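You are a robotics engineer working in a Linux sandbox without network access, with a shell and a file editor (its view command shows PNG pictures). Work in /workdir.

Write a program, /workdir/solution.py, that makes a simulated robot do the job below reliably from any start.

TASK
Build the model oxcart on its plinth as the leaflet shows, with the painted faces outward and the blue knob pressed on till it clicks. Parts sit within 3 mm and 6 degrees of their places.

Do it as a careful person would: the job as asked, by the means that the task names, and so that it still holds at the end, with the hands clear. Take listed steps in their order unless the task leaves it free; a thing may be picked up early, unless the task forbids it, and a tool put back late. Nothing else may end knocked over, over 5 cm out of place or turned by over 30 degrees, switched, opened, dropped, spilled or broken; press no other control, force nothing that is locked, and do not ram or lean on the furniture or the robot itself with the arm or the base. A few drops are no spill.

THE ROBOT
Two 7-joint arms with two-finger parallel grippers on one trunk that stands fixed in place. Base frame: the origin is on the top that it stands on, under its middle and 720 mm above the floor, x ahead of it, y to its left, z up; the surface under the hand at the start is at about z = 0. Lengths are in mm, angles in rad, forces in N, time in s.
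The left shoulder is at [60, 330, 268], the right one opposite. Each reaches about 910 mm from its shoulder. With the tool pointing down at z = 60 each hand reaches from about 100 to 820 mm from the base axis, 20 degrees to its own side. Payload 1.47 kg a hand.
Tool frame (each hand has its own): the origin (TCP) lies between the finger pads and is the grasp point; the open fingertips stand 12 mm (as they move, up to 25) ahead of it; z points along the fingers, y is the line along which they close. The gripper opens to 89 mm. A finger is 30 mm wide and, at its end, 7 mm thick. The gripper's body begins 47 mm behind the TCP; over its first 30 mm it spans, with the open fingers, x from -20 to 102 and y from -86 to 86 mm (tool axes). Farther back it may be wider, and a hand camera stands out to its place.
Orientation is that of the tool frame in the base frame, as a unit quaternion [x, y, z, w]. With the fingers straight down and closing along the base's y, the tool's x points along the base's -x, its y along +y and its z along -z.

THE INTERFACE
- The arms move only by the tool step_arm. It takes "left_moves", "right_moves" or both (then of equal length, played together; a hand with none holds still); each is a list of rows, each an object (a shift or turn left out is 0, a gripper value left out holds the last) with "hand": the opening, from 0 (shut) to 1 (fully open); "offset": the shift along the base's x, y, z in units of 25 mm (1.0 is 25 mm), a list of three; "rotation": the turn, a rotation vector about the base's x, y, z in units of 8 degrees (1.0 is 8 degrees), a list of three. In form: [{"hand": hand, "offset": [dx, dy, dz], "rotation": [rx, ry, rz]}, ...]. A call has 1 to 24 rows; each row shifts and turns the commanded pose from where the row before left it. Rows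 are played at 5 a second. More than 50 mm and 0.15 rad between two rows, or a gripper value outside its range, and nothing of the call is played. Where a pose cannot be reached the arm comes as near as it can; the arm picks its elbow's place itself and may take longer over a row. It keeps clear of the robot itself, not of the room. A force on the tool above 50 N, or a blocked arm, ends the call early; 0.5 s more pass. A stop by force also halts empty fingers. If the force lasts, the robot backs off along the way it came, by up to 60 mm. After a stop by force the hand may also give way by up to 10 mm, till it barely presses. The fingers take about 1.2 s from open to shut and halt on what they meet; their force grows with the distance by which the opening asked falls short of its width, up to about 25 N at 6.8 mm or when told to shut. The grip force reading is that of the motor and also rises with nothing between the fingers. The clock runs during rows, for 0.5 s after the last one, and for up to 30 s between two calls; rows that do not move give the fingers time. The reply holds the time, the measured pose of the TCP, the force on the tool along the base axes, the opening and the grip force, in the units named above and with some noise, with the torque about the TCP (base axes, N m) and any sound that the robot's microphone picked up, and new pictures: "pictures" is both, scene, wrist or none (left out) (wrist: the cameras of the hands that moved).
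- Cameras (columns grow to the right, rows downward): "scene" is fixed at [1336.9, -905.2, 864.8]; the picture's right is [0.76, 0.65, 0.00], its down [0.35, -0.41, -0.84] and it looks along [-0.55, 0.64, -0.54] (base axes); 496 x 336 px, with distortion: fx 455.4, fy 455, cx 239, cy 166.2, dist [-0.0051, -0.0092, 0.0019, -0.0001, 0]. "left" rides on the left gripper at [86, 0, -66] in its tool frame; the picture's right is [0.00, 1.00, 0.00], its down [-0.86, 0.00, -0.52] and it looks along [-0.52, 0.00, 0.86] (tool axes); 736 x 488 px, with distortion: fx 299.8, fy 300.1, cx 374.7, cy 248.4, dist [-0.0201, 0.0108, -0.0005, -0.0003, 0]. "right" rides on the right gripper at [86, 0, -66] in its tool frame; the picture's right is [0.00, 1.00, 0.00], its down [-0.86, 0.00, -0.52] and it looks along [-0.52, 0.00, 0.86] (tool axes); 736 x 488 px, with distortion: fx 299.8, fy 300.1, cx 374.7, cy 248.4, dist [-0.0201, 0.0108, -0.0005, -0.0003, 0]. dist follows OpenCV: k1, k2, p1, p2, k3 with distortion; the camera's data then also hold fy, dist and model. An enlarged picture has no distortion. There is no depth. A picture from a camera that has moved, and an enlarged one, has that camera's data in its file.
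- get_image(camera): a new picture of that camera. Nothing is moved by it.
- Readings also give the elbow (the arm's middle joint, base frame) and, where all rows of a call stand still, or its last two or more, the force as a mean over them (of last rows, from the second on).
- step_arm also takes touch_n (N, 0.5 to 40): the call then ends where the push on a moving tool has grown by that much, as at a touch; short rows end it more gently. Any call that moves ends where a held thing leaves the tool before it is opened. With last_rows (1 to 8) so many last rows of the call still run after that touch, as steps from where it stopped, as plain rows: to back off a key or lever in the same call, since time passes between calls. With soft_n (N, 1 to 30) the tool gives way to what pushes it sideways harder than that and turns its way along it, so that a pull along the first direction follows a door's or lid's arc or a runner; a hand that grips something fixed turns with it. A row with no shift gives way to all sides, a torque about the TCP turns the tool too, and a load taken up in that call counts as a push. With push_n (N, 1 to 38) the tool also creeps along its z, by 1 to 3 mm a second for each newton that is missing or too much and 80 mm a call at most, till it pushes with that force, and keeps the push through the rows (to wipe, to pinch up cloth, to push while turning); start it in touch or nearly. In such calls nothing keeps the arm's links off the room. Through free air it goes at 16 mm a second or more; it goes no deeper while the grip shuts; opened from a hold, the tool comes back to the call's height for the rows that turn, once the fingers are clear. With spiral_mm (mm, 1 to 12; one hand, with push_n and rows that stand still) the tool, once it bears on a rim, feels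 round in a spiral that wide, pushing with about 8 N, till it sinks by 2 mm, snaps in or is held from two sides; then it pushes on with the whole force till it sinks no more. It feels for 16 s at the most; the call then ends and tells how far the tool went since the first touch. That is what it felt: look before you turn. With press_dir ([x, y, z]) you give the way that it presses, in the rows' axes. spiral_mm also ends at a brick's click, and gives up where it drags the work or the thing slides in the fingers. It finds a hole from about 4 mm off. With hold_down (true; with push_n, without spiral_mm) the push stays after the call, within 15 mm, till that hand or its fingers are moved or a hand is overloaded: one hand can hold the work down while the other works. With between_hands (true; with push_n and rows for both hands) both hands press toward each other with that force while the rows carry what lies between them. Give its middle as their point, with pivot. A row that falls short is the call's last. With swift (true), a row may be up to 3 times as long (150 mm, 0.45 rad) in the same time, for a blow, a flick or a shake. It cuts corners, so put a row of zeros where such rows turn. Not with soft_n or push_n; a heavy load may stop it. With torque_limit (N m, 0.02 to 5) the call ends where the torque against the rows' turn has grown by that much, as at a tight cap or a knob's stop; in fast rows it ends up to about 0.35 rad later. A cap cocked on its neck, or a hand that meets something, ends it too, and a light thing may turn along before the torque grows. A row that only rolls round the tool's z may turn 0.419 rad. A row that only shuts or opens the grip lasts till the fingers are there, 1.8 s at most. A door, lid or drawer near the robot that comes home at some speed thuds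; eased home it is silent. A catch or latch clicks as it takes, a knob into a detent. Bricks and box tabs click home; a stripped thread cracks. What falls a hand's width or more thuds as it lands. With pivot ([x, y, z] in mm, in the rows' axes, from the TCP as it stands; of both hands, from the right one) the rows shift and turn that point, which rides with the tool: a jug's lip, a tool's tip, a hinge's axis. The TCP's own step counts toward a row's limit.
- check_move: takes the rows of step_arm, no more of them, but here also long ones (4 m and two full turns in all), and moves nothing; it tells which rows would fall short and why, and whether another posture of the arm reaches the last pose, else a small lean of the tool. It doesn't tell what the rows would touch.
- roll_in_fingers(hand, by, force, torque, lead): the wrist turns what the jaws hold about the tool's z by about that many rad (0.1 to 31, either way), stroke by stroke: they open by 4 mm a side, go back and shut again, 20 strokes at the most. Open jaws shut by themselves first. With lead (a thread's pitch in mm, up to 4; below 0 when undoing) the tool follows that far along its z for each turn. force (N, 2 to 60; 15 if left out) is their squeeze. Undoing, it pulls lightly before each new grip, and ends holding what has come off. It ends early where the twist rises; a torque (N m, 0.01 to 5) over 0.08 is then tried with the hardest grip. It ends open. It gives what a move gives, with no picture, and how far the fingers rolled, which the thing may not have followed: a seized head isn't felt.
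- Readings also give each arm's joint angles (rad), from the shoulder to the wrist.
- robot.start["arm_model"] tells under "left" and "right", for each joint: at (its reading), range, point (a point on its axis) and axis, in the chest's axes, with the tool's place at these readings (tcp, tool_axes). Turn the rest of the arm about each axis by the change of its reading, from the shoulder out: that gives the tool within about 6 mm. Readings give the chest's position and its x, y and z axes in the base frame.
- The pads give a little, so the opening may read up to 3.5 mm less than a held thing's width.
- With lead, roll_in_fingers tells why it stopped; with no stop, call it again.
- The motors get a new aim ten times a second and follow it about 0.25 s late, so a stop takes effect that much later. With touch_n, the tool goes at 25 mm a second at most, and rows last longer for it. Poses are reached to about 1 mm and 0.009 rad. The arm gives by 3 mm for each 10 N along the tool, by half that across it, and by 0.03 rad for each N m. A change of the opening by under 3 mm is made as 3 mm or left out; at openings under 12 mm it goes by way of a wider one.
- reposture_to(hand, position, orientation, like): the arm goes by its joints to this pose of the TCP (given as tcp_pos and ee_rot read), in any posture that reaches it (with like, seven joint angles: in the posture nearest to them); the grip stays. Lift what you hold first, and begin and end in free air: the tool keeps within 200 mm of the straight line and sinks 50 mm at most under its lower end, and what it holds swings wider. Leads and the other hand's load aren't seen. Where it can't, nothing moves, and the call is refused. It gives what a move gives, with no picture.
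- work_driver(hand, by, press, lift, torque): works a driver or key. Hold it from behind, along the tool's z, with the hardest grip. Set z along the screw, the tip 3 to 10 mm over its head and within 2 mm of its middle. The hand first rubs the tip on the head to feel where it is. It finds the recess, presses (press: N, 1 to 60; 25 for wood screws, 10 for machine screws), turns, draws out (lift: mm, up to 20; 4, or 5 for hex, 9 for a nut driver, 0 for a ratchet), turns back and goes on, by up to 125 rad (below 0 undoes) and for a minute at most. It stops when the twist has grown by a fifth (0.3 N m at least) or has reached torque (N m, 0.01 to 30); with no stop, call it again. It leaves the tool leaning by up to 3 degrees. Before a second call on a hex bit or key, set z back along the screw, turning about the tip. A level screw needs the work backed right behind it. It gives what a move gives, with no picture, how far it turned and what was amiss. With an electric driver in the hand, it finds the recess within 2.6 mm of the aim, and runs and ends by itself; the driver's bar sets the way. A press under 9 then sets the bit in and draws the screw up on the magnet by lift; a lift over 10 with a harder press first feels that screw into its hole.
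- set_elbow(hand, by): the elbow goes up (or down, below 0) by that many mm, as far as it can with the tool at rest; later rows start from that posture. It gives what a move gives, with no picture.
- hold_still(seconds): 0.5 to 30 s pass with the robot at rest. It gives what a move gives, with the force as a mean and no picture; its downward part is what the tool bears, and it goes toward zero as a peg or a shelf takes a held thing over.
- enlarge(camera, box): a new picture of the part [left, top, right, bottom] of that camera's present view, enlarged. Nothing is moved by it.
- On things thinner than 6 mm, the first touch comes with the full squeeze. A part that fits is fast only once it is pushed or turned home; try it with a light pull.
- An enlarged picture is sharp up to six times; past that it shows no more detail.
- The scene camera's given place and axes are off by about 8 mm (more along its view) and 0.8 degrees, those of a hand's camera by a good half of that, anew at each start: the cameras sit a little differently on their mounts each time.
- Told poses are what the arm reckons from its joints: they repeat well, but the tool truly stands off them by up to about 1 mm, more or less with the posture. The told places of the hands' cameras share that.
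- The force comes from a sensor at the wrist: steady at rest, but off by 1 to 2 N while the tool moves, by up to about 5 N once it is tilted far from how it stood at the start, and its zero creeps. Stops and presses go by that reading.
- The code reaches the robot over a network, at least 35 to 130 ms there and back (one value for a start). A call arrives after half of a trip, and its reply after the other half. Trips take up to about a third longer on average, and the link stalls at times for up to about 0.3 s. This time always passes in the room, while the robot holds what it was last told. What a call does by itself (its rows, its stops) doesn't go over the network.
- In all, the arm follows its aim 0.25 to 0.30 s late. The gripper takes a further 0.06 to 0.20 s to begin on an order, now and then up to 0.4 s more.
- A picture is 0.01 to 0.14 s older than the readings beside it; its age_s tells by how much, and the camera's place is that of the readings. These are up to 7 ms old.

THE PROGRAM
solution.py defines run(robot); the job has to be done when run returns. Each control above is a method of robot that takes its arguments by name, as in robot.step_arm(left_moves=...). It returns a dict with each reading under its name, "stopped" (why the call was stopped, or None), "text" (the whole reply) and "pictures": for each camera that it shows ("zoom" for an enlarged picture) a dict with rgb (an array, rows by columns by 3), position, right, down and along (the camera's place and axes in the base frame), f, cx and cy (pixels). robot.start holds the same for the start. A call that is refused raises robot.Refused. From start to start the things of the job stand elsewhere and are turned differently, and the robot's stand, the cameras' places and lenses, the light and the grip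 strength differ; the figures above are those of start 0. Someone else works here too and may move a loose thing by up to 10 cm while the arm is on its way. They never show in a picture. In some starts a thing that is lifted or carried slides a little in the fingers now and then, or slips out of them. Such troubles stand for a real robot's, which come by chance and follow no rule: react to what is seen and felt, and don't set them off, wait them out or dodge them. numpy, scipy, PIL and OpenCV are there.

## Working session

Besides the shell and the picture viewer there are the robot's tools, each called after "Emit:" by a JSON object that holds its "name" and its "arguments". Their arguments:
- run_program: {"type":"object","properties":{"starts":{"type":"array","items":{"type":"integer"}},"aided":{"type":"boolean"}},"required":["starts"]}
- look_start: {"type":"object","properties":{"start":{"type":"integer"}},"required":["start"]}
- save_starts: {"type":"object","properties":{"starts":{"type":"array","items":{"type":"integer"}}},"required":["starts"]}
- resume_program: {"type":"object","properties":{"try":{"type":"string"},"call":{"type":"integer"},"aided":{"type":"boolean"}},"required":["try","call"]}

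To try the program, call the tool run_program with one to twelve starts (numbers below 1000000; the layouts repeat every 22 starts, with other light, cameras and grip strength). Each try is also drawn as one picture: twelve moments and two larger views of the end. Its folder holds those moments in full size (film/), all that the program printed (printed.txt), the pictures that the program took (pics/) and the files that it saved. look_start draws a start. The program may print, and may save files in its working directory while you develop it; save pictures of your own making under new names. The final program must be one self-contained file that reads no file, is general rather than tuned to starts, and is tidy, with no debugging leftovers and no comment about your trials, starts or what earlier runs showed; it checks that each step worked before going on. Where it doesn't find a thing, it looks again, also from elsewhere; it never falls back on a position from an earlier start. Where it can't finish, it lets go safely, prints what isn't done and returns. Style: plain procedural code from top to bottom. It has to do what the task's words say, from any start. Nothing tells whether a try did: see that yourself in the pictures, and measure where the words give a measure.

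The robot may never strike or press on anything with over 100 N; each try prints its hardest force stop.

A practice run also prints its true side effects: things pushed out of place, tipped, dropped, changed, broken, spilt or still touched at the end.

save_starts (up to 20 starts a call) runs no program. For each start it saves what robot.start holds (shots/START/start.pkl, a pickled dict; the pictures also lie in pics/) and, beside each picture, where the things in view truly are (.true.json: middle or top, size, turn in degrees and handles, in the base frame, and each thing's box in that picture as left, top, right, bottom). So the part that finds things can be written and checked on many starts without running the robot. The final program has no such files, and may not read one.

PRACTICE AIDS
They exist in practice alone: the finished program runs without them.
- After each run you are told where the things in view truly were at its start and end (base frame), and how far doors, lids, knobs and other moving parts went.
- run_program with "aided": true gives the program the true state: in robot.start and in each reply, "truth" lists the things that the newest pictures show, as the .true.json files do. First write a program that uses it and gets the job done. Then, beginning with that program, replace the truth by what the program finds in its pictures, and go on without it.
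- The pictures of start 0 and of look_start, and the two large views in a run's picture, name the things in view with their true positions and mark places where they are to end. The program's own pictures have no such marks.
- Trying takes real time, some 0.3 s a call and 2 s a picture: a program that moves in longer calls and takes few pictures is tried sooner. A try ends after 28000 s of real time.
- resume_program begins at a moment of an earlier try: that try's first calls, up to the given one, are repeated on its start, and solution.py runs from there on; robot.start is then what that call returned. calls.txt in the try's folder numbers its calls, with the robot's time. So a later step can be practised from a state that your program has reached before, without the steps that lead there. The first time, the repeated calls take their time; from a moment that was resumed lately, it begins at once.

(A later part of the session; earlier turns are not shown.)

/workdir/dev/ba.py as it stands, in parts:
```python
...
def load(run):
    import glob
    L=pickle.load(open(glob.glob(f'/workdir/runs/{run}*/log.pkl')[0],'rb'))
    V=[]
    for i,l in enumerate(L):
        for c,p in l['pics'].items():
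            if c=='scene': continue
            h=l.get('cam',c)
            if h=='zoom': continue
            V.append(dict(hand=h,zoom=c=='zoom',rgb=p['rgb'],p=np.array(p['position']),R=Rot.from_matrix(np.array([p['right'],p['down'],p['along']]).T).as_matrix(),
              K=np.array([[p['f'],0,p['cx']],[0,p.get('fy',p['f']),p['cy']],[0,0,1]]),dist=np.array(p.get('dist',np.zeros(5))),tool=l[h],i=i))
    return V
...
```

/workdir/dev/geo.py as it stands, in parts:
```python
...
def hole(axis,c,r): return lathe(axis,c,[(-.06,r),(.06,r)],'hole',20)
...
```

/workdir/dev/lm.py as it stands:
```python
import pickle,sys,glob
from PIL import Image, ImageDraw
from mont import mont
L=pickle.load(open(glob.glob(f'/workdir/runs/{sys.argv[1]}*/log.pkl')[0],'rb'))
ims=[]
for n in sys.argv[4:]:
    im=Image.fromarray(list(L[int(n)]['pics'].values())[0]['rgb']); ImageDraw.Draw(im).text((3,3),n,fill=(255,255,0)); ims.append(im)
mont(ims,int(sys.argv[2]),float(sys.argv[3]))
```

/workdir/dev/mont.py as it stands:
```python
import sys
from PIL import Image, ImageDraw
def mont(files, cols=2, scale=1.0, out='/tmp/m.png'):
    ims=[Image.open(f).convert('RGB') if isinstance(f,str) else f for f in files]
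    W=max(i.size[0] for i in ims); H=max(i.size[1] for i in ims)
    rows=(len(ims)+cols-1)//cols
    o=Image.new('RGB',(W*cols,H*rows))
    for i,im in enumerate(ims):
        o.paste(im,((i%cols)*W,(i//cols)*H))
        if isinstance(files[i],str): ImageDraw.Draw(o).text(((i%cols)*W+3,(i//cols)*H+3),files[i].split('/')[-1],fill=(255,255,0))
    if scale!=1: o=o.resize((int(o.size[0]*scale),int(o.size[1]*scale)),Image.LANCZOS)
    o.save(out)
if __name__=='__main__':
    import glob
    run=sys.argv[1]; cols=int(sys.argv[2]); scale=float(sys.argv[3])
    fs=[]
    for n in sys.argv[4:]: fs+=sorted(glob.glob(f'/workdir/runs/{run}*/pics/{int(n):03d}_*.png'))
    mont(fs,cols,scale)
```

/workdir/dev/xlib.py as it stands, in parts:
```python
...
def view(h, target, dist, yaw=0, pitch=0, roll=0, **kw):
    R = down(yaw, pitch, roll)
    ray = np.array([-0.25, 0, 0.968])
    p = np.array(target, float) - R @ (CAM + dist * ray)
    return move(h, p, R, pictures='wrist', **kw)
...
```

View /tmp/m.png

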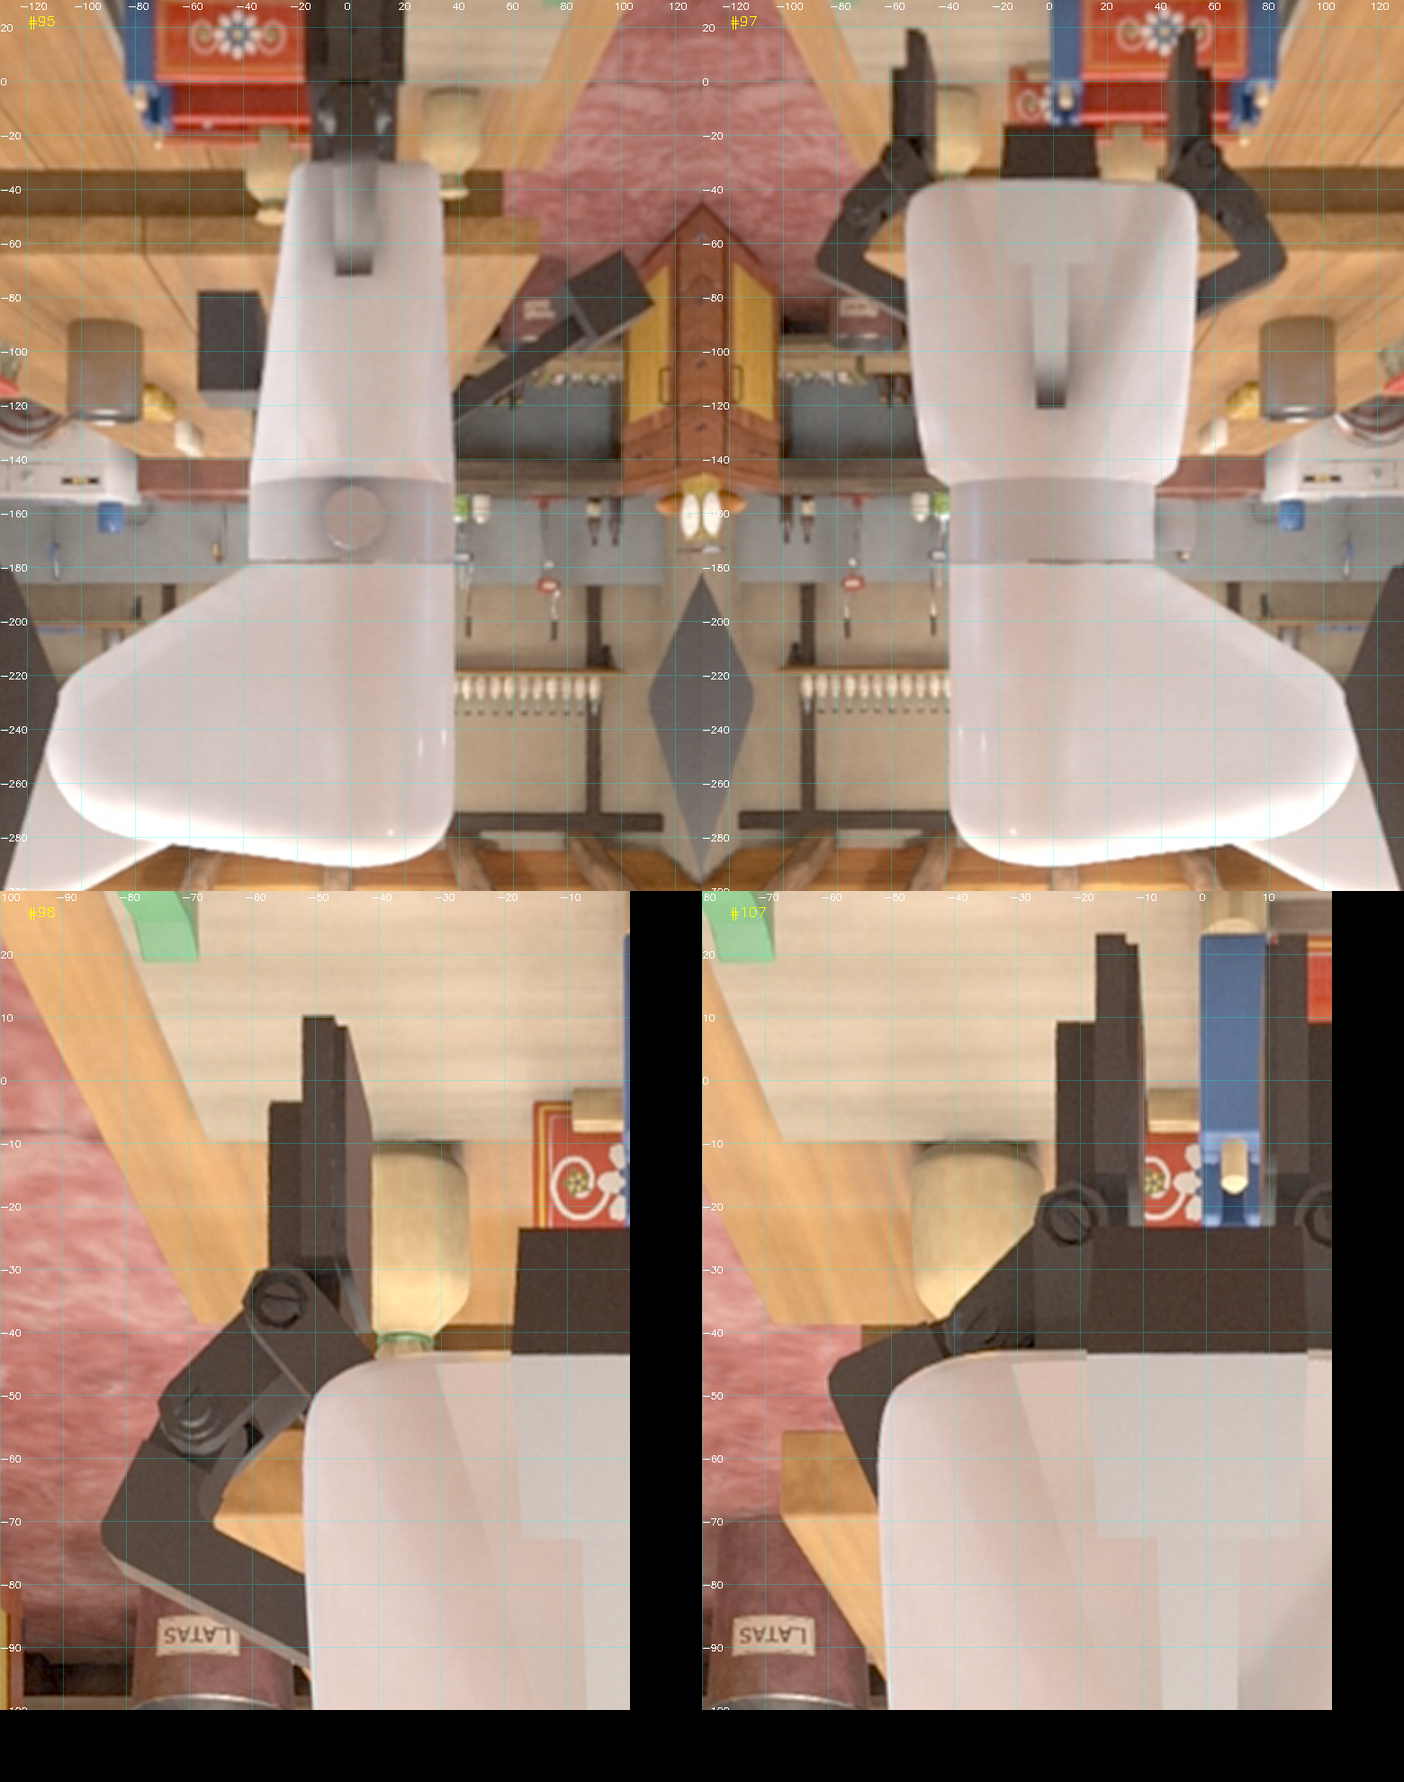

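```bash
mkdir -p /workdir/src; cd /workdir/dev
python3 - <<'E'
import pickle,numpy as np
from scipy.spatial.transform import Rotation as Rot
np.set_printoptions(precision=2,suppress=True)
for r in ('004','005'):
    st=pickle.load(open(f'st{r}.pkl','rb'))
    if r=='004':
        for k,d in st['D'].items(): print(k,{a:round(float(b),2) for a,b in d.items()})
    for n,T in st['objs']: print(n,T[:3,3],Rot.from_matrix(T[:3,:3]).as_euler('ZYX',degrees=True))
E
python3 lm.py 005 4 0.5 3 6 9 12 15 18 21 24 27 30 33 36 39 42 45 48
```

```text
plinth {'L': 129.97, 'W': 100.11, 'h': 13.62, 'bx': -49.79, 'bl': 10.37, 'bw': 25.4, 'bz': 60.71, 'py': 16.04, 'pr': 4.11, 'pz': 72.97, 'pc': 1.66, 'qx': 82.37, 'ql': 7.47, 'qw': 11.3, 'qz': 65.36}
chassis {'a': 11.03, 'b': 53.9, 'z': 10.88, 'ar': 8.07, 'ae': 99.19, 'ac': 2.05, 'hy': 16.02, 'hr': 4.11, 'py': 30.04, 'pr': 4.08, 'pz': 20.59, 'pc': 1.6, 'ly': 87.08, 'lr': 2.51, 'tw': 7.76, 't0': -3.81, 't1': 10.22, 'te': 187.91, 'kx': 176.24, 'kr': 4.04, 'kz': 36.44}
wheel {'R': 54.87, 't': 5.73, 'ir': 14.11, 'ih': 11.5, 'orr': 14.05, 'oh': 12.52, 'br': 8.38}
pin {'r': 2.41, 's': 19.45, 'c0': 2.01, 'R': 6.48, 'c1': 3.19, 'H': 40.66, 'rt': 4.07, 'rb': 5.31}
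floor {'L': 75.38, 'W': 52.26, 'h': 9.7, 'hx': 62.13, 'hy': 44.57, 'hr': 3.57, 'my': 30.08, 'mr': 3.92}
side {'L': 51.87, 't': 3.55, 'h': 50.75, 'pe': 71.52, 'pw': 4.69, 'ph': 56.33, 'rd': 10.0, 'r0': 58.37, 'r1': 65.88, 'rh': 56.13, 'gx': 62.1, 'gr': 3.66, 'gz': 68.73, 'gc': 0.82, 'bz': -9.5}
gate {'L': 38.5, 't': 2.92, 'h': 56.05}
bar {'L': 54.05, 'W': 8.02, 'h': 11.34, 'hy': 44.57, 'hr': 3.97}
knob {'r': 9.14, 'h': 15.33, 'H': 20.88, 'rt': 4.08}
plinth [471.68 -17.91   0.  ] [-1.7 -0.  -0. ]
chassis [ 399.56 -290.96   27.08] [2.19 0.17 0.04]
wheel [ 513.87 -371.76   63.51] [-177.82   -0.      0.04]
wheel [ 507.34 -201.68   63.54] [ 2.13  0.   -0.01]
pin [ 664.55 -117.12    0.  ] [-0. -0. -0.]
pin [678.63 -10.97  -0.  ] [ 0. -0. -0.]
floor [447.08 161.5   16.  ] [ 0.22  0.   -0.  ]
side [449.7  266.89  20.67] [-179.78   -0.03    0.09]
side [449.5  316.6   20.76] [0.21 0.07 0.1 ]
gate [414.19 364.44   8.  ] [ 0.03  0.14 -0.14]
gate [514.24 364.49   8.  ] [ 0.23  0.07 -0.64]
bar [561.23 187.03   8.  ] [ 0.24 -0.    0.  ]
bar [603.31 187.25   8.  ] [ 0.23 -0.    0.  ]
knob [ 483.78 -517.88   -0.  ] [ 0.  0. -0.]
plinth [468.33 -89.53   0.  ] [-0.55 -0.    0.  ]
floor [421.63 123.79  16.  ] [-1.91 -0.    0.  ]
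side [428.04 228.94  20.56] [178.15  -0.03   0.21]
side [429.61 278.8   20.69] [-1.84  0.1   0.18]
gate [396.1  328.78   8.  ] [-1.83 -0.03  0.89]
gate [496.3  325.26   8.  ] [-1.76  0.07  0.55]
bar [625.63 265.3    8.  ] [95.62  0.    0.  ]
bar [578.59 143.65   8.  ] [-1.91 -0.    0.  ]
```

View /tmp/m.png

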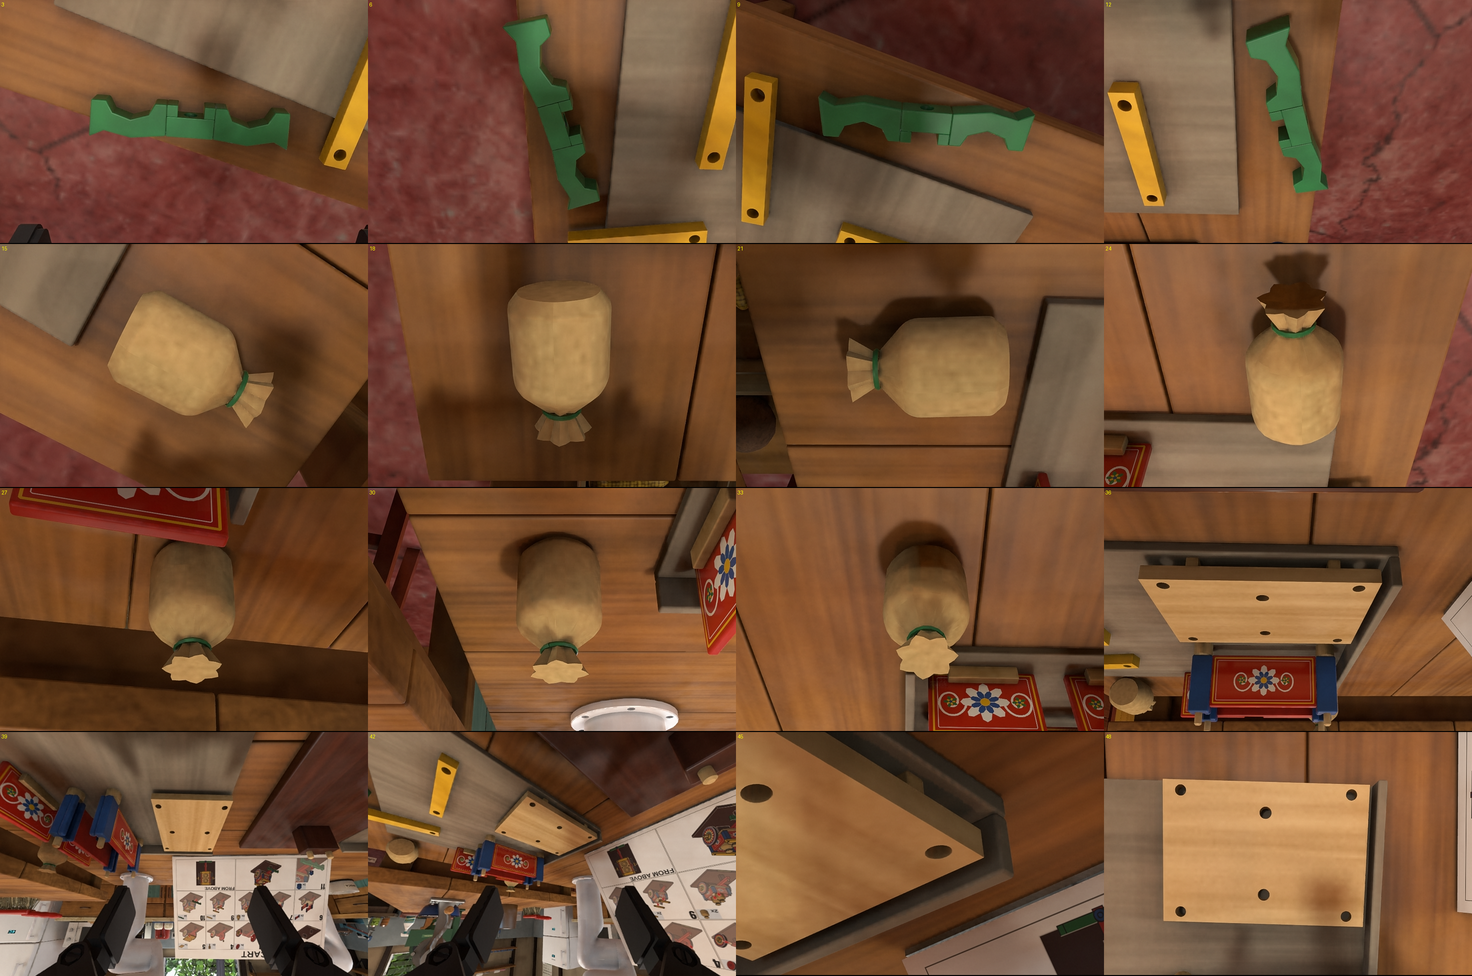

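```bash
cd /workdir/dev; python3 lm.py 004 2 1 85 86 80 48 41 20
```

```text
(no output)
```

View /tmp/m.png

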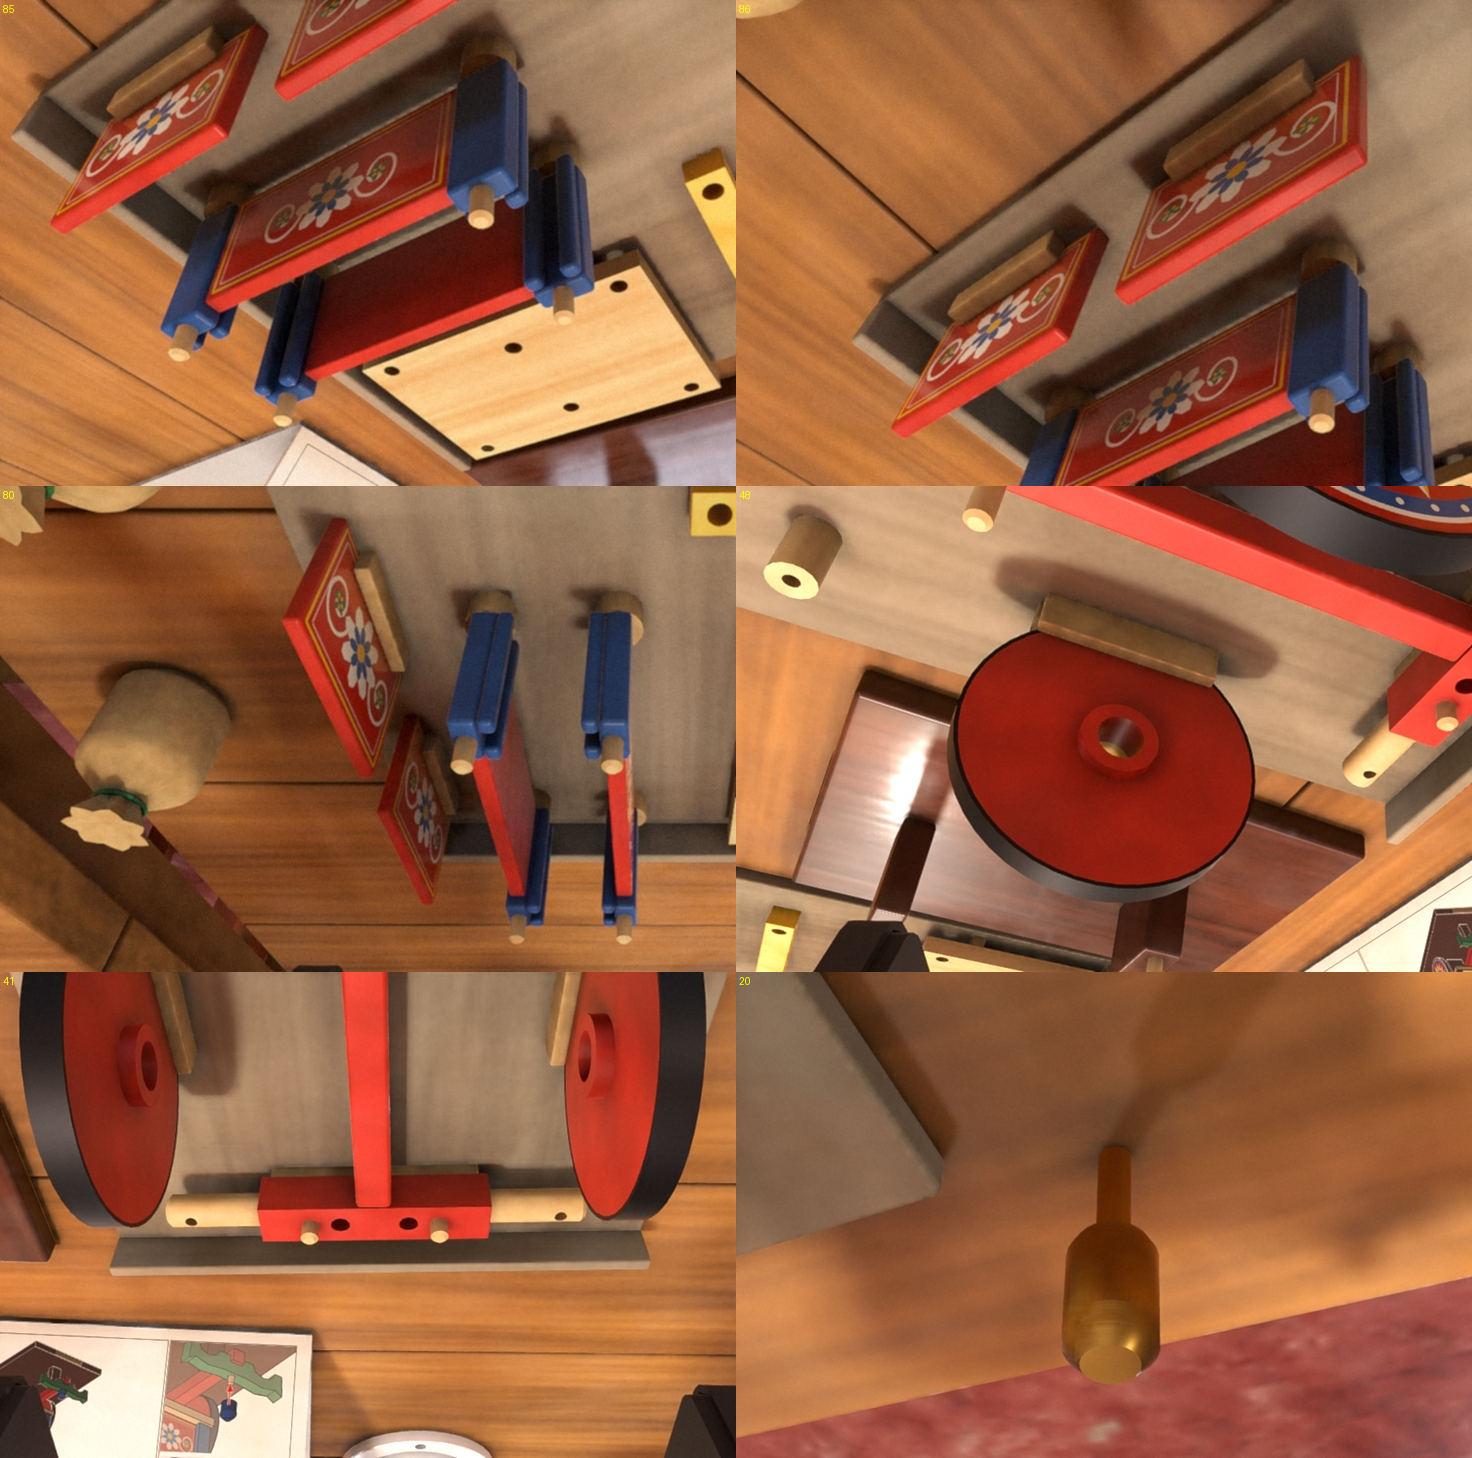

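```bash
cd /workdir/src; cat > a_geometry.py <<'E'
"""Builds the model oxcart on its plinth, in the order of the leaflet.

Lengths are in mm and poses are 4 x 4 matrices in the base frame. Every part is described by a few
convex solids. The same description serves to find the part in the hand cameras' pictures, to
measure how it lies in the fingers, and to keep the hands clear of it.
"""
import functools
import itertools

import cv2
import numpy as np
from scipy.spatial import ConvexHull
from scipy.spatial.transform import Rotation

X, Y, Z = np.eye(3)
HANDS = ("left", "right")
STATE = {}


# ---------------------------------------------------------------- poses

def shift(x=0.0, y=0.0, z=0.0):
    pose = np.eye(4)
    pose[:3, 3] = x, y, z
    return pose


def twist(step):
    """The pose of a shift (first three numbers) and a rotation vector (last three)."""
    pose = shift(*step[:3])
    pose[:3, :3] = cv2.Rodrigues(np.array(step[3:], float))[0]
    return pose


def untwist(pose):
    return np.r_[pose[:3, 3], Rotation.from_matrix(pose[:3, :3]).as_rotvec()]


def turn(axis, degrees):
    return twist(np.r_[0, 0, 0, axis * np.radians(degrees)])


def inverse(pose):
    back = np.eye(4)
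    back[:3, :3] = pose[:3, :3].T
    back[:3, 3] = -pose[:3, 3] @ pose[:3, :3]
    return back


def carry(pose, points):
    return points @ pose[:3, :3].T + pose[:3, 3]


def unit(vectors):
    return vectors / np.maximum(np.linalg.norm(vectors, axis=-1, keepdims=True), 1e-9)


def dot(a, b):
    return (a * b).sum(-1)


# ---------------------------------------------------------------- solids

def box(xs, ys, zs, paint, bevel=0.0):
    """A box between the given bounds; a single number stands for minus to plus that number."""
    spans = [span if np.ndim(span) else (-span, span) for span in (xs, ys, zs)]
    return dict(corners=np.array(list(itertools.product(*spans)), float), paint=paint, bevel=bevel)


def lathe(axis, at, profile, paint, sides=20):
    """A round solid about the x, y or z axis (0, 1, 2) with a profile of (height, radius) pairs."""
    angles = np.arange(sides) * 2 * np.pi / sides
    ring = np.c_[np.cos(angles), np.sin(angles)] * (1 + (np.pi / sides) ** 2 / 3)
    corners = np.concatenate([np.c_[radius * ring, np.full(sides, height)] for height, radius in profile])
    return dict(corners=np.roll(corners, axis + 1, axis=1) + at, paint=paint, bevel=0.0)


def prism(half, outline, paint):
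    """A solid that is 2 * half thick along x, with an outline of (y, z) pairs."""
    return dict(corners=np.array([(x, y, z) for y, z in outline for x in (-half, half)], float), paint=paint, bevel=0.0)


def peg(x, y, foot, tip, radius, chamfer):
    shoulder = tip - chamfer * np.sign(tip - foot)
    return lathe(2, (x, y, 0), [(foot, radius), (shoulder, radius), (tip, radius - chamfer)], "wood")


def disc(axis, at, radius, paint="hole", sides=16):
    """A round mark on a face, such as the mouth of a hole."""
    return dict(lathe(axis, at, [(-0.05, radius), (0.05, radius)], paint, sides), flat=True)


def hull_edges(solid, hull, spacing):
    """Points along the edges of one solid, with the edge's direction and the two faces beside it."""
    rows = []
    for face, neighbours in enumerate(hull.neighbors):
        for slot, other in enumerate(neighbours):
            first, second = hull.equations[[face, other], :3]
            start, end = hull.points[np.delete(hull.simplices[face], slot)]
            length = np.linalg.norm(end - start)
            if other < face or first @ second > 0.9999 or length < 0.3:
                continue
            count = int(np.ceil(length / spacing - 0.2)) or 1
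            inset = solid["bevel"] * (first + second) / (1 + first @ second) if solid["bevel"] else 0
            for share in (np.arange(count) + 0.5) / count:
                rows.append(np.r_[start + share * (end - start) - inset, (end - start) / length, first, second])
    return np.array(rows)


def hull_skin(hull, spacing):
    """Points spread evenly over the faces of one solid, with their normals."""
    triangles = hull.points[hull.simplices]
    areas = np.linalg.norm(np.cross(triangles[:, 1] - triangles[:, 0], triangles[:, 2] - triangles[:, 0]), axis=1) / 2
    count = int(areas.sum() / spacing ** 2) + 1
    faces = np.searchsorted(np.cumsum(areas), (np.arange(count) + 0.5) / count * areas.sum())
    shares = np.random.default_rng(0).dirichlet(np.ones(3), count)
    return np.c_[np.einsum("ij,ijk->ik", shares, triangles[faces]), hull.equations[faces, :3]]


def depth_inside(shape, points):
    """How far each point lies outside the shape (a lower bound); below zero inside it."""
    gaps = points @ shape["planes"][:, :3].T + shape["planes"][:, 3]
    return np.maximum.reduceat(gaps, shape["first_plane"], axis=1).min(1)


def make_shape(solids, spacing=3.0):
    """Everything that the program needs to know of a rigid thing made of these solids."""
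    planes, edges, skin = [], [], []
    for solid in solids:
        hull = ConvexHull(solid["corners"])
        paint, flat = PAINT_NAMES.index(solid["paint"]), solid.get("flat", False)
        if not flat:
            planes.append(hull.equations[np.unique(hull.equations.round(3), axis=0, return_index=True)[1]])
        rows = hull_edges(solid, hull, spacing)
        edges.append(np.c_[rows, np.tile([solid["bevel"], paint, flat], (len(rows), 1))])
        rows = hull_skin(hull, spacing * 1.3)
        skin.append(np.c_[rows, np.full(len(rows), paint)])
    edges, skin = np.concatenate(edges), np.concatenate(skin)
    corners = np.concatenate([solid["corners"] for solid in solids])
    centre = (corners.min(0) + corners.max(0)) / 2
    shape = dict(planes=np.concatenate(planes), first_plane=np.cumsum([0] + [len(p) for p in planes[:-1]]),
                 corners=corners, centre=centre, radius=np.linalg.norm(corners - centre, axis=1).max(),
                 edges=edges, solids=solids)
    shape["skin"] = skin[depth_inside(shape, skin[:, :3] + 0.3 * skin[:, 3:6]) > 0]
    shape["cloud"] = np.concatenate([corners, edges[:, :3], shape["skin"][:, :3]])
    return shape


PAINT_NAMES = ["any", "hole", "red", "blue", "yellow", "green", "wood", "brass", "black", "dark", "jute", "tray", "paper"]
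E
cat > ../dev/parts1.py <<'E'
from sol import *
D=dict(
 plinth=dict(L=130,W=100,h=14,b=1.5,bx=-50,bl=10.5,bw=25.5,bz=61,py=16,pr=4,pz=73,pc=1.6,qx=82.3,ql=8,qw=12,qz=66,qb=1.5),
 chassis=dict(a=11,b=54,z=11,ar=8,ae=99,ac=2,hy=16,hr=4.2,py=30,pr=4,pz=20.6,pc=1.6,ly=87,lr=2.6,tw=8,t0=-4.5,t1=10.6,te=188,tb=1.5,kx=176.2,kr=4,kz=36.5,kc=1.6),
 wheel=dict(R=55.3,t=5.75,fr=54,ir=14,ih=11.5,orr=14,oh=12.5,br=8.4),
 pin=dict(r=2.4,s=19.5,c0=2,R=6.5,c1=3.2,H=40.7,rt=4,rb=5),
 floor=dict(L=75.2,W=52.1,h=10,hx=62,hy=44.5,hr=3.8,my=30,mr=4.2),
 side=dict(L=52,t=3.6,h=51,pe=72,pw=5,ph=57,rd=10.5,r0=58.4,r1=65.7,rh=56.5,gx=62,gr=3.6,gz=69,gc=1,bz=-9.5,b=1.3,rb=1.2),
 gate=dict(L=39,t=3,h=56.6,b=1.2),
 bar=dict(L=54,W=8,h=11.7,hy=44.5,hr=4),
 knob=dict(r=9.1,h=15.3,H=21,rt=4),
 yoke=dict(t=8,n=8.8,nz=7.7,cz=21.5,c=16,y1=24,y2=27.5,z2=8,y3=40,z3=12,y4=52,z4=8,y5=56,y6=65.7,y7=67,z7=24.5,y8=58,z8=20.3,z9=24,hr=4.2),
 sack=dict(r0=19,z1=5,r1=23.5,z2=44,r2=23.5,z3=53,r3=19,z4=61,r4=10,rr=11,rz=62,H=74,rt=14.5,rn=9.5),
 fingers=dict(px=15,pt=1.5,bx=16,t=12,b=7,k=13,kz=13,kx=16,h=44.45,p=2),
 ltray=dict(x0=-86,x1=235,y0=-62,y1=215,h=8,b=1.5,rx=-80,rz=30,railx=46,raily=45,sx=3,sy=105.3,sy2=155,sr=9,sz=20.7,gx=-32,gx2=68,gy=203,gl=22,gw=9,gh=20),
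 rtray=dict(x0=-40,x1=260,y0=-118,y1=118,h=8,b=1.5,rx=-34,rz=30,wx=111,wy=85,wl=32,ww=14,wh=24,sx=235,sy=70,sr=9,sz=28,tx=150,tl=5,tw=16,tz=22),
 leaflet=dict(W=210,H=300,t=1.5),
)
def plinth(L,W,h,b,bx,bl,bw,bz,py,pr,pz,pc,qx,ql,qw,qz,qb):
    return [box(L,W,(0,h),'dark',b),box((bx-bl,bx+bl),bw,(h,bz),'dark',qb),box((qx-ql,qx+ql),qw,(h,qz),'dark',qb)]+[peg(bx,s*py,bz,pz,pr,pc) for s in (1,-1)]
def chassis(a,b,z,ar,ae,ac,hy,hr,py,pr,pz,pc,ly,lr,tw,t0,t1,te,tb,kx,kr,kz,kc):
    o=[box(a,b,z,'red'),box((a,te),tw,(t0,t1),'red',tb),peg(kx,0,t1,kz,kr,kc)]
    for s in (1,-1): o+=[lathe(1,(0,0,0),[(s*b,ar),(s*(ae-ac),ar),(s*ae,ar-ac)],'wood'),disc(2,(0,s*hy,z),hr),peg(0,s*py,z,pz,pr,pc),disc(2,(0,s*ly,ar-.2),lr)]
    return o
def wheel(R,t,fr,ir,ih,orr,oh,br):
    return [lathe(1,(0,0,0),[(-t,R),(t,R)],'black',64),disc(1,(0,-t,0),fr,'red',64),lathe(1,(0,0,0),[(-ih,ir),(-t,ir)],'red'),lathe(1,(0,0,0),[(t,orr),(oh,orr)],'yellow'),disc(1,(0,oh,0),br),disc(1,(0,-ih,0),br)]
def pin(r,s,c0,R,c1,H,rt,rb):
    return [lathe(2,(0,0,0),[(0,r),(s,r)],'brass',16),lathe(2,(0,0,0),[(s,rb),(s+c0,R),(H-c1,R),(H,rt)],'brass')]
def floor(L,W,h,hx,hy,hr,my,mr):
    return [box(L,W,(0,h),'wood')]+[disc(2,(a*hx,b*hy,h),hr) for a in (1,-1) for b in (1,-1)]+[disc(2,(0,b*my,h),mr) for b in (1,-1)]
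def side(L,t,h,pe,pw,ph,rd,r0,r1,rh,gx,gr,gz,gc,bz,b,rb):
    o=[box(L,t,(0,h),'red',b)]
    for s in (1,-1): o+=[box((s*L,s*pe),pw,(0,ph),'blue',b),box((s*L,s*r0),(-rd,-pw),(0,rh),'blue',rb),box((s*r1,s*pe),(-rd,-pw),(0,rh),'blue',rb),peg(s*gx,0,ph,gz,gr,gc)]
    return o
def gate(L,t,h,b): return [box(L,t,(0,h),'red',b)]
def bar(L,W,h,hy,hr): return [box(W,L,(0,h),'yellow')]+[disc(2,(0,b*hy,h),hr) for b in (1,-1)]
def knob(r,h,H,rt): return [lathe(2,(0,0,0),[(0,r),(h,r),(H,rt)],'blue')]
def yoke(t,n,nz,cz,c,y1,y2,z2,y3,z3,y4,z4,y5,y6,y7,z7,y8,z8,z9,hr):
    o=[box(t,c,(nz,cz),'green'),disc(2,(0,0,cz),hr)]
    for s in (1,-1):
        for pl in ([(n,0),(y1,0),(y2,z2),(n,nz)],[(c,nz),(y2,z2),(y3,z3),(y3,z9),(c,cz)],[(y3,z3),(y4,z4),(y8,z8),(y3,z9)],[(y4,z4),(y5,0),(y6,0),(y7,z7),(y8,z8)]):
            o.append(prism(t,[(s*y,z) for y,z in pl],'green'))
    return o
def sack(r0,z1,r1,z2,r2,z3,r3,z4,r4,rr,rz,H,rt,rn):
    return [lathe(2,(0,0,0),[(0,r0),(z1,r1),(z2,r2),(z3,r3),(z4,r4)],'jute',24),lathe(2,(0,0,0),[(rz-1.2,rr),(rz+1.2,rr)],'green'),lathe(2,(0,0,0),[(rz+1.2,rn),(H,rt)],'jute')]
def fingers(px,pt,bx,t,b,k,kz,kx,h,p):
    o=[]
    for s in (1,-1):
        o+=[box(px,(s*h,s*(h+p)),(t-38.5,t-pt),'black'),box(bx,(s*(h+p),s*(h+b)),(t-41,t),'black'),box(kx,(s*(h+b),s*(h+k)),(t-41,t-kz),'black')]
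        o+=[prism(18,[(s*(h+y),t+z) for y,z in ((2,-46),(6,-40),(15,-39),(34,-60),(26,-71),(0,-62))],'any')]
    return o+[box(24,54,(-80,-45),'any')]
def ltray(x0,x1,y0,y1,h,b,rx,rz,railx,raily,sx,sy,sy2,sr,sz,gx,gx2,gy,gl,gw,gh):
    o=[box((x0,x1),(y0,y1),(0,h),'tray',b),box((x0,rx),(y0,y1),(h,rz),'tray',b)]
    o+=[box((s*railx-4,s*railx+4),raily,(h,16),'wood',1) for s in (1,-1)]
    o+=[lathe(2,(sx+s*62,y,0),[(h,sr),(sz,sr)],'wood') for s in (1,-1) for y in (sy,sy2)]
    o+=[box((x-gl,x+gl),(gy+s*3.5,gy+s*gw),(h,gh),'wood',1) for x in (gx,gx2) for s in (1,-1)]
    return o
def rtray(x0,x1,y0,y1,h,b,rx,rz,wx,wy,wl,ww,wh,sx,sy,sr,sz,tx,tl,tw,tz):
    o=[box((x0,x1),(y0,y1),(0,h),'tray',b),box((x0,rx),(y0,y1),(h,rz),'tray',b),box((tx-tl,tx+tl),tw,(h,tz),'wood',1)]
    o+=[box((wx-wl,wx+wl),(a*wy+s*6.5,a*wy+s*ww),(h,wh),'wood',1) for a in (1,-1) for s in (1,-1)]
    o+=[lathe(2,(sx,s*sy,0),[(h,sr),(sz,sr)],'wood') for s in (1,-1)]
    return o
def leaflet(W,H,t): return [box((-2*t,0),W,(0,H),'paper')]
E
cat > c_vision.py <<'E'


# ---------------------------------------------------------------- pictures

def make_view(hand, picture, tool, width):
    """A picture without distortion, with the camera's told pose and that of its hand."""
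    lens = np.array([[picture["f"], 0, picture["cx"] - 0.5], [0, picture.get("fy", picture["f"]), picture["cy"] - 0.5], [0, 0, 1]])
    rgb = cv2.undistort(picture["rgb"], lens, np.array(picture["dist"])) if "dist" in picture else picture["rgb"]
    told = shift(*picture["position"])
    told[:3, :3] = Rotation.from_matrix(np.c_[picture["right"], picture["down"], picture["along"]]).as_matrix()
    return dict(hand=hand, rgb=cv2.GaussianBlur(rgb.astype(np.float32), (0, 0), 0.7), lens=lens, told=told,
                tool=tool, width=width, offset=np.zeros(6))


def camera_pose(view):
    return twist_about(view["offset"], view["tool"]) @ view["told"] @ twist(STATE["mount"][view["hand"]])


def twist_about(step, frame):
    return frame @ twist(step) @ inverse(frame)


def project(view, to_camera, points):
    """Pixels of points, given the pose of their frame in the camera's frame."""
    rays = points @ (view["lens"] @ to_camera[:3, :3]).T + view["lens"] @ to_camera[:3, 3]
    return rays[..., :2] / np.maximum(rays[..., 2:], 1.0)


def in_picture(view, pixels, margin=3):
    rows, columns = view["rgb"].shape[:2]
    return (pixels > margin).all(-1) & (pixels[..., 0] < columns - margin) & (pixels[..., 1] < rows - margin)


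def sample(image, pixels):
    pixels = pixels.astype(np.float32)
    return cv2.remap(image, pixels, None, cv2.INTER_LINEAR, borderMode=cv2.BORDER_REPLICATE)


def hidden(points, eye, blockers):
    """Which points cannot be seen from the eye for these (shape, pose) pairs."""
    covered = np.zeros(len(points), bool)
    lengths = np.linalg.norm(eye - points, axis=1)
    rays = (eye - points) / lengths[:, None]
    for shape, pose in blockers:
        to_centre = carry(pose, shape["centre"]) - points
        nearest = np.clip(dot(to_centre, rays), 0, lengths)[:, None] * rays
        near = np.flatnonzero(~covered & (np.linalg.norm(to_centre - nearest, axis=1) < shape["radius"]))
        if len(near):
            normals = pose[:3, :3] @ shape["planes"][:, :3].T
            gaps = (points[near] - pose[:3, 3]) @ normals + shape["planes"][:, 3] + 0.15
            rates = rays[near] @ normals
            crossings = -gaps / np.where(np.abs(rates) < 1e-9, 1e-9, rates)
            enter = np.maximum.reduceat(np.where(rates < -1e-9, crossings, 0.3), shape["first_plane"], axis=1)
            leave = np.minimum.reduceat(np.where(rates >= -1e-9, crossings, 1e9), shape["first_plane"], axis=1)
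            covered[near] = (np.maximum(enter, 0.3) < np.minimum(leave, lengths[near, None])).any(1)
    return covered


def outline(shape, pose, view, blockers):
    """The points of a shape's edges that a view shows, and for each the direction across the edge."""
    to_camera = inverse(camera_pose(view)) @ pose
    eye = inverse(to_camera)[:3, 3]
    edges = shape["edges"]
    sight = unit(eye - edges[:, :3])
    first, second = dot(sight, edges[:, 6:9]), dot(sight, edges[:, 9:12])
    rim = (first > 0) != (second > 0)
    crease = (np.minimum(first, second) > 0.15) & (dot(edges[:, 6:9], edges[:, 9:12]) < 0.75) & (edges[:, 14] == 0)
    keep = (rim | crease) & (edges[:, 13] > 0)
    edges, rim, sight = edges[keep], rim[keep], sight[keep]
    middle = unit(edges[:, 6:9] + edges[:, 9:12])
    across = unit(np.cross(edges[:, 3:6], sight))
    across *= np.where(dot(across, middle) < 0, -1, 1)[:, None]
    points = edges[:, :3] + edges[:, 12:13] * np.where(rim[:, None], across, middle)
    keep = np.flatnonzero(in_picture(view, project(view, to_camera, points)))
    keep = keep[~hidden(carry(pose, points[keep]), carry(pose, eye), [(shape, pose)] + blockers)]
    return dict(points=points[keep], across=across[keep], along=edges[keep, 3:6], rim=rim[keep],
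                paint=edges[keep, 13].astype(int), pixel=np.linalg.norm(eye - points[keep], axis=1) / view["lens"][0, 0])


def find_edges(view, to_camera, line, reach):
    """For each outline point: how far off (mm) the nearest clear edge of the picture lies, and how clear it is."""
    half = int(np.clip(2 * reach / np.median(line["pixel"]), 4, 60))
    steps = np.arange(-half - 2, half + 3) / 2
    probes = line["points"][:, None] + (line["pixel"][:, None] * steps)[..., None] * line["across"][:, None]
    aside = (1.2 * line["pixel"][:, None] * line["along"])[:, None]
    colours = sum(sample(view["rgb"], project(view, to_camera, probes + k * aside)) for k in (-1, 0, 1)) / 3
    slope = np.linalg.norm(colours[:, 2:] - colours[:, :-2], axis=2) / (colours[:, 1:-1].mean(2) + 40)
    before, here, after = slope[:, :-2], slope[:, 1:-1], slope[:, 2:]
    merit = np.where((here > before) & (here >= after), np.minimum(here, 0.15), 0) * np.exp(-6 * (steps[2:-2] / half) ** 2)
    best = np.arange(len(merit)), merit.argmax(1)
    finer = (before - after)[best] / np.minimum((before + after - 2 * here)[best], -1e-6) / 4
    clarity = np.clip((here[best] - 0.025) / 0.08, 0, 1) * (merit[best] > 0)
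    return (steps[2:-2][best[1]] + np.clip(finer, -0.5, 0.5)) * line["pixel"], clarity
E
cat > ../dev/build.py <<'E'
import glob,sys
src=''.join(open(f).read() for f in sorted(glob.glob('/workdir/src/[a-z]_*.py')))
open('/workdir/dev/sol.py','w').write(src)
E
cd ../dev; python3 build.py; cat > fit2.py <<'E'
"""dev: joint fit of dims + poses + mounts over several runs"""
import pickle,glob,os,sys
from sol import *
import parts1
from scipy.spatial import cKDTree
from PIL import Image
from mont import mont
np.set_printoptions(precision=2, suppress=True, linewidth=180)
def posem(p,R): T=shift(*p); T[:3,:3]=R; return T
def load(run):
    L=pickle.load(open(glob.glob(f'/workdir/runs/{run}*/log.pkl')[0] if '_' not in run else f'/workdir/runs/{run}/log.pkl','rb')); V=[]; g=-1
    for i,l in enumerate(L):
        if i==0 or (run=='004' and i>=95): continue
        for c,p in l['pics'].items():
            if c=='scene': continue
            h=l.get('cam',c); v=make_view(h,p,posem(*l[h]),l['widths'][HANDS.index(h)]); g+=c!='zoom'
            v.update(i=i,g=g,zoom=c=='zoom',truth=l['truth']); V.append(v)
    return V
ST='/workdir/dev/st2.pkl'
st=pickle.load(open(ST,'rb')) if os.path.exists(ST) else dict(D={},runs={})
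for k,d in parts1.D.items(): st['D'][k]={a:st['D'].get(k,{}).get(a,b) for a,b in d.items()}
VIEWS={}
def views(run):
    if run not in VIEWS: VIEWS[run]=load(run)
    r=st['runs'][run]; STATE['mount']=r['mount']
    for v in VIEWS[run]: v['offset']=r['dv'].setdefault(v['g'],np.zeros(6))
    return VIEWS[run]
def shape(k,d=None): return make_shape(getattr(parts1,k)(**(d or st['D'][k])),2.0 if k not in ('ltray','rtray','leaflet','plinth') else 4.0)
def shapes(): return {k:shape(k) for k in st['D']}
def truetool(v): return v['tool']@twist(v['offset'])
def items(run,v,M):
    objs=[(k,T) for k,T in st['runs'][run]['objs']]+[('fingers',truetool(v))]
    for oi,(k,T) in enumerate(objs):
        if k=='fingers' and v['zoom']: continue
        tc=inverse(camera_pose(v))@T
        if k!='fingers' and np.linalg.norm(carry(tc,M[k]['centre']))>(650 if k!='leaflet' else 900): continue
        line=outline(M[k],T,v,[(M[a],B) for j,(a,B) in enumerate(objs) if j!=oi])
        if len(line['points'])>4: yield oi,k,T,tc,line
def overlay(run,ids,cols=2,scale=1):
    M=shapes(); ims=[]
    for i in ids:
        v=[w for w in views(run) if w['i']==i][0]; im=v['rgb'].astype(np.uint8)
        for oi,k,T,tc,line in items(run,v,M):
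            for p in project(v,tc,line['points']): cv2.circle(im,tuple((p*16).round().astype(int)),10,(0,255,255),-1,cv2.LINE_AA,4)
        cv2.putText(im,str(i),(3,15),0,0.5,(255,255,0)); ims.append(Image.fromarray(im))
    mont(ims,cols,scale)
def step(runs,reach,freeD=(),skip=(),wf=1.0):
    M=shapes(); col={}; n=0
    def alloc(k,m):
        nonlocal n; col[k]=np.arange(n,n+m); n+=m
    for run in runs:
        for h in HANDS: alloc((run,h),6)
        for g in {v['g'] for v in views(run)}: alloc((run,'g',g),6)
        for oi in range(len(st['runs'][run]['objs'])): alloc((run,'o',oi),6)
    dP={}
    for k in freeD:
        d=st['D'][k]; alloc(k,len(d)); E=M[k]['edges']; key=lambda E:np.c_[E[:,:3],E[:,6:9]+E[:,9:12]]; dP[k]=[]
        for a in d:
            E2=shape(k,dict(d,**{a:d[a]+0.002}))['edges']; ds,j=cKDTree(key(E2)).query(key(E)); ok=(ds<0.02)[:,None]
            dP[k].append(np.c_[E2[j,:3]-E[:,:3],E2[j,12]-E[:,12]]*ok/0.002)
        M[k]['tree']=cKDTree(np.c_[E[:,:3],np.abs(E[:,3:6])])
    A=np.zeros((n,n)); b=np.zeros(n); per={}
    for run in runs:
      for v in views(run):
        C=camera_pose(v); tt=truetool(v)
        for oi,k,T,tc,line in items(run,v,M):
            if k in skip: continue
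            s,w=find_edges(v,tc,line,reach); P=line['points']; m=line['across']
            def jac(F): 
                B=inverse(F)@T; q=m@B[:3,:3].T; return np.c_[q,np.cross(carry(B,P),q)]
            J=[-jac(C)]; cols=[col[run,v['hand']]]
            if k!='fingers': J+=[-jac(tt),jac(T)]; cols+=[col[run,'g',v['g']],col[run,'o',oi]]
            if k in dP:
                j=M[k]['tree'].query(np.c_[P,np.abs(line['along'])])[1]; E=M[k]['edges'][j]; mid=unit(E[:,6:9]+E[:,9:12])
                J.append(np.stack([dot(d[j,:3],m)+d[j,3]*np.where(line['rim'],1,dot(mid,m)) for d in dP[k]],1)); cols.append(col[k])
            J=np.hstack(J); cols=np.concatenate(cols); sc=np.maximum(reach*.25,line['pixel']*.6)
            w=w/(1+(s/sc)**2)**1.5/((line['pixel']*1.5)**2+0.25**2)*np.where(line['rim'],1,.5)*(wf if k=='fingers' else 1)
            A[np.ix_(cols,cols)]+=J.T@(J*w[:,None]); b[cols]+=J.T@(w*s); per.setdefault(k,[]).append(np.abs(s[w>0.02])/line['pixel'][w>0.02])
    for run in runs:
        r=st['runs'][run]
        for g in {v['g'] for v in views(run)}:
            i=col[run,'g',g]; w=1/np.array([.4]*3+[.001]*3)**2; A[i,i]+=w; b[i]-=w*r['dv'][g]
        for h in HANDS: i=col[run,h]; A[i,i]+=np.array([.01]*3+[1e3]*3)
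        for oi,(k,T) in enumerate(r['objs']):
            i=col[run,'o',oi]; A[i,i]+=np.array([.05]*3+[50]*3)
            z={'plinth':0,'ltray':0,'rtray':0,'floor':16}.get(k)
            if k in('pin','bar','gate','knob','yoke','sack') and T[2,2]>.995: z=0 if T[2,3]<4 else 8
            if z is not None:
                A[i[2],i[2]]+=100; b[i[2]]+=100*(z-T[2,3])
                if k!='gate':
                    e=np.cross(Z,T[2,:3]); A[i[3:5],i[3:5]]+=1e7; b[i[3:5]]+=1e7*e[:2]
            if k in('pin','knob','sack'): A[i[5],i[5]]+=1e9
            if k=='wheel': A[i[4],i[4]]+=1e9
    for k in freeD: i=col[k]; A[i,i]+=2
    x=np.linalg.solve(A,b)
    for run in runs:
        r=st['runs'][run]
        for h in HANDS: r['mount'][h]=untwist(twist(r['mount'][h])@twist(x[col[run,h]]))
        for g in {v['g'] for v in views(run)}: r['dv'][g]+=x[col[run,'g',g]]
        for oi,o in enumerate(r['objs']): o[1]=o[1]@twist(x[col[run,'o',oi]])
    for k in freeD:
        for j,a in enumerate(st['D'][k]): st['D'][k][a]+=x[col[k][j]]
    print(reach,{k:round(float(np.median(np.concatenate(a))),2) for k,a in per.items()})
def report(ks=None):
    for k,d in st['D'].items():
        if ks is None or k in ks: print(k,{a:round(float(b),2) for a,b in d.items()})
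def poses(run):
    r=st['runs'][run]; print({h:m*[1,1,1,1e3,1e3,1e3] for h,m in r['mount'].items()})
    for n,T in r['objs']: print(n,T[:3,3],Rotation.from_matrix(T[:3,:3]).as_euler('ZYX',degrees=True))
def save(): pickle.dump(st,open(ST,'wb'))
def ortho(run,i,F,xr,yr,s=3,step=20):
    import ortho as O
    v=[w for w in views(run) if w['i']==i][0]; C=camera_pose(v); O.V[i]=dict(rgb=v['rgb'].astype(np.uint8),K=v['lens'],dist=np.zeros(5),pc=C[:3,3],Rc=C[:3,:3]); return O.ortho(i,F[:3,3],F[:3,0],F[:3,1],xr,yr,s,step)
def bp(run,i,uv,z):
    v=[w for w in views(run) if w['i']==i][0]; C=camera_pose(v); d=C[:3,:3]@np.linalg.solve(v['lens'],[uv[0],uv[1],1]); return C[:3,3]+d*(z-C[2,3])/d[2]
E
cat > t3.py <<'E'
from fit2 import *
for run in ('004','005'):
    o=pickle.load(open(f'st{run}.pkl','rb'))
    st['runs'][run]=dict(mount={h:m*[1,1,1,1e-3,1e-3,1e-3] for h,m in o['cal'].items()},dv={},objs=[list(a) for a in o['objs']])
r=st['runs']['004']; r['objs']+=[['yoke',shift(648,187,8)],['sack',shift(454,474,0)]]
F=shift(447.1,161.5,8); G=shift(399.56,-290.96,8)@turn(Z,2.19)
mont([ortho('004',59,F,(-110,260),(-90,250),2.2,20),ortho('004',77,F,(-110,260),(-90,250),2.2,20),ortho('004',25,G,(-70,300),(-170,170),2.2,20),ortho('004',40,G,(-70,300),(-170,170),2.2,20)],2,1)
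save()
E
python3 t3.py
```

```text
(no output)
```

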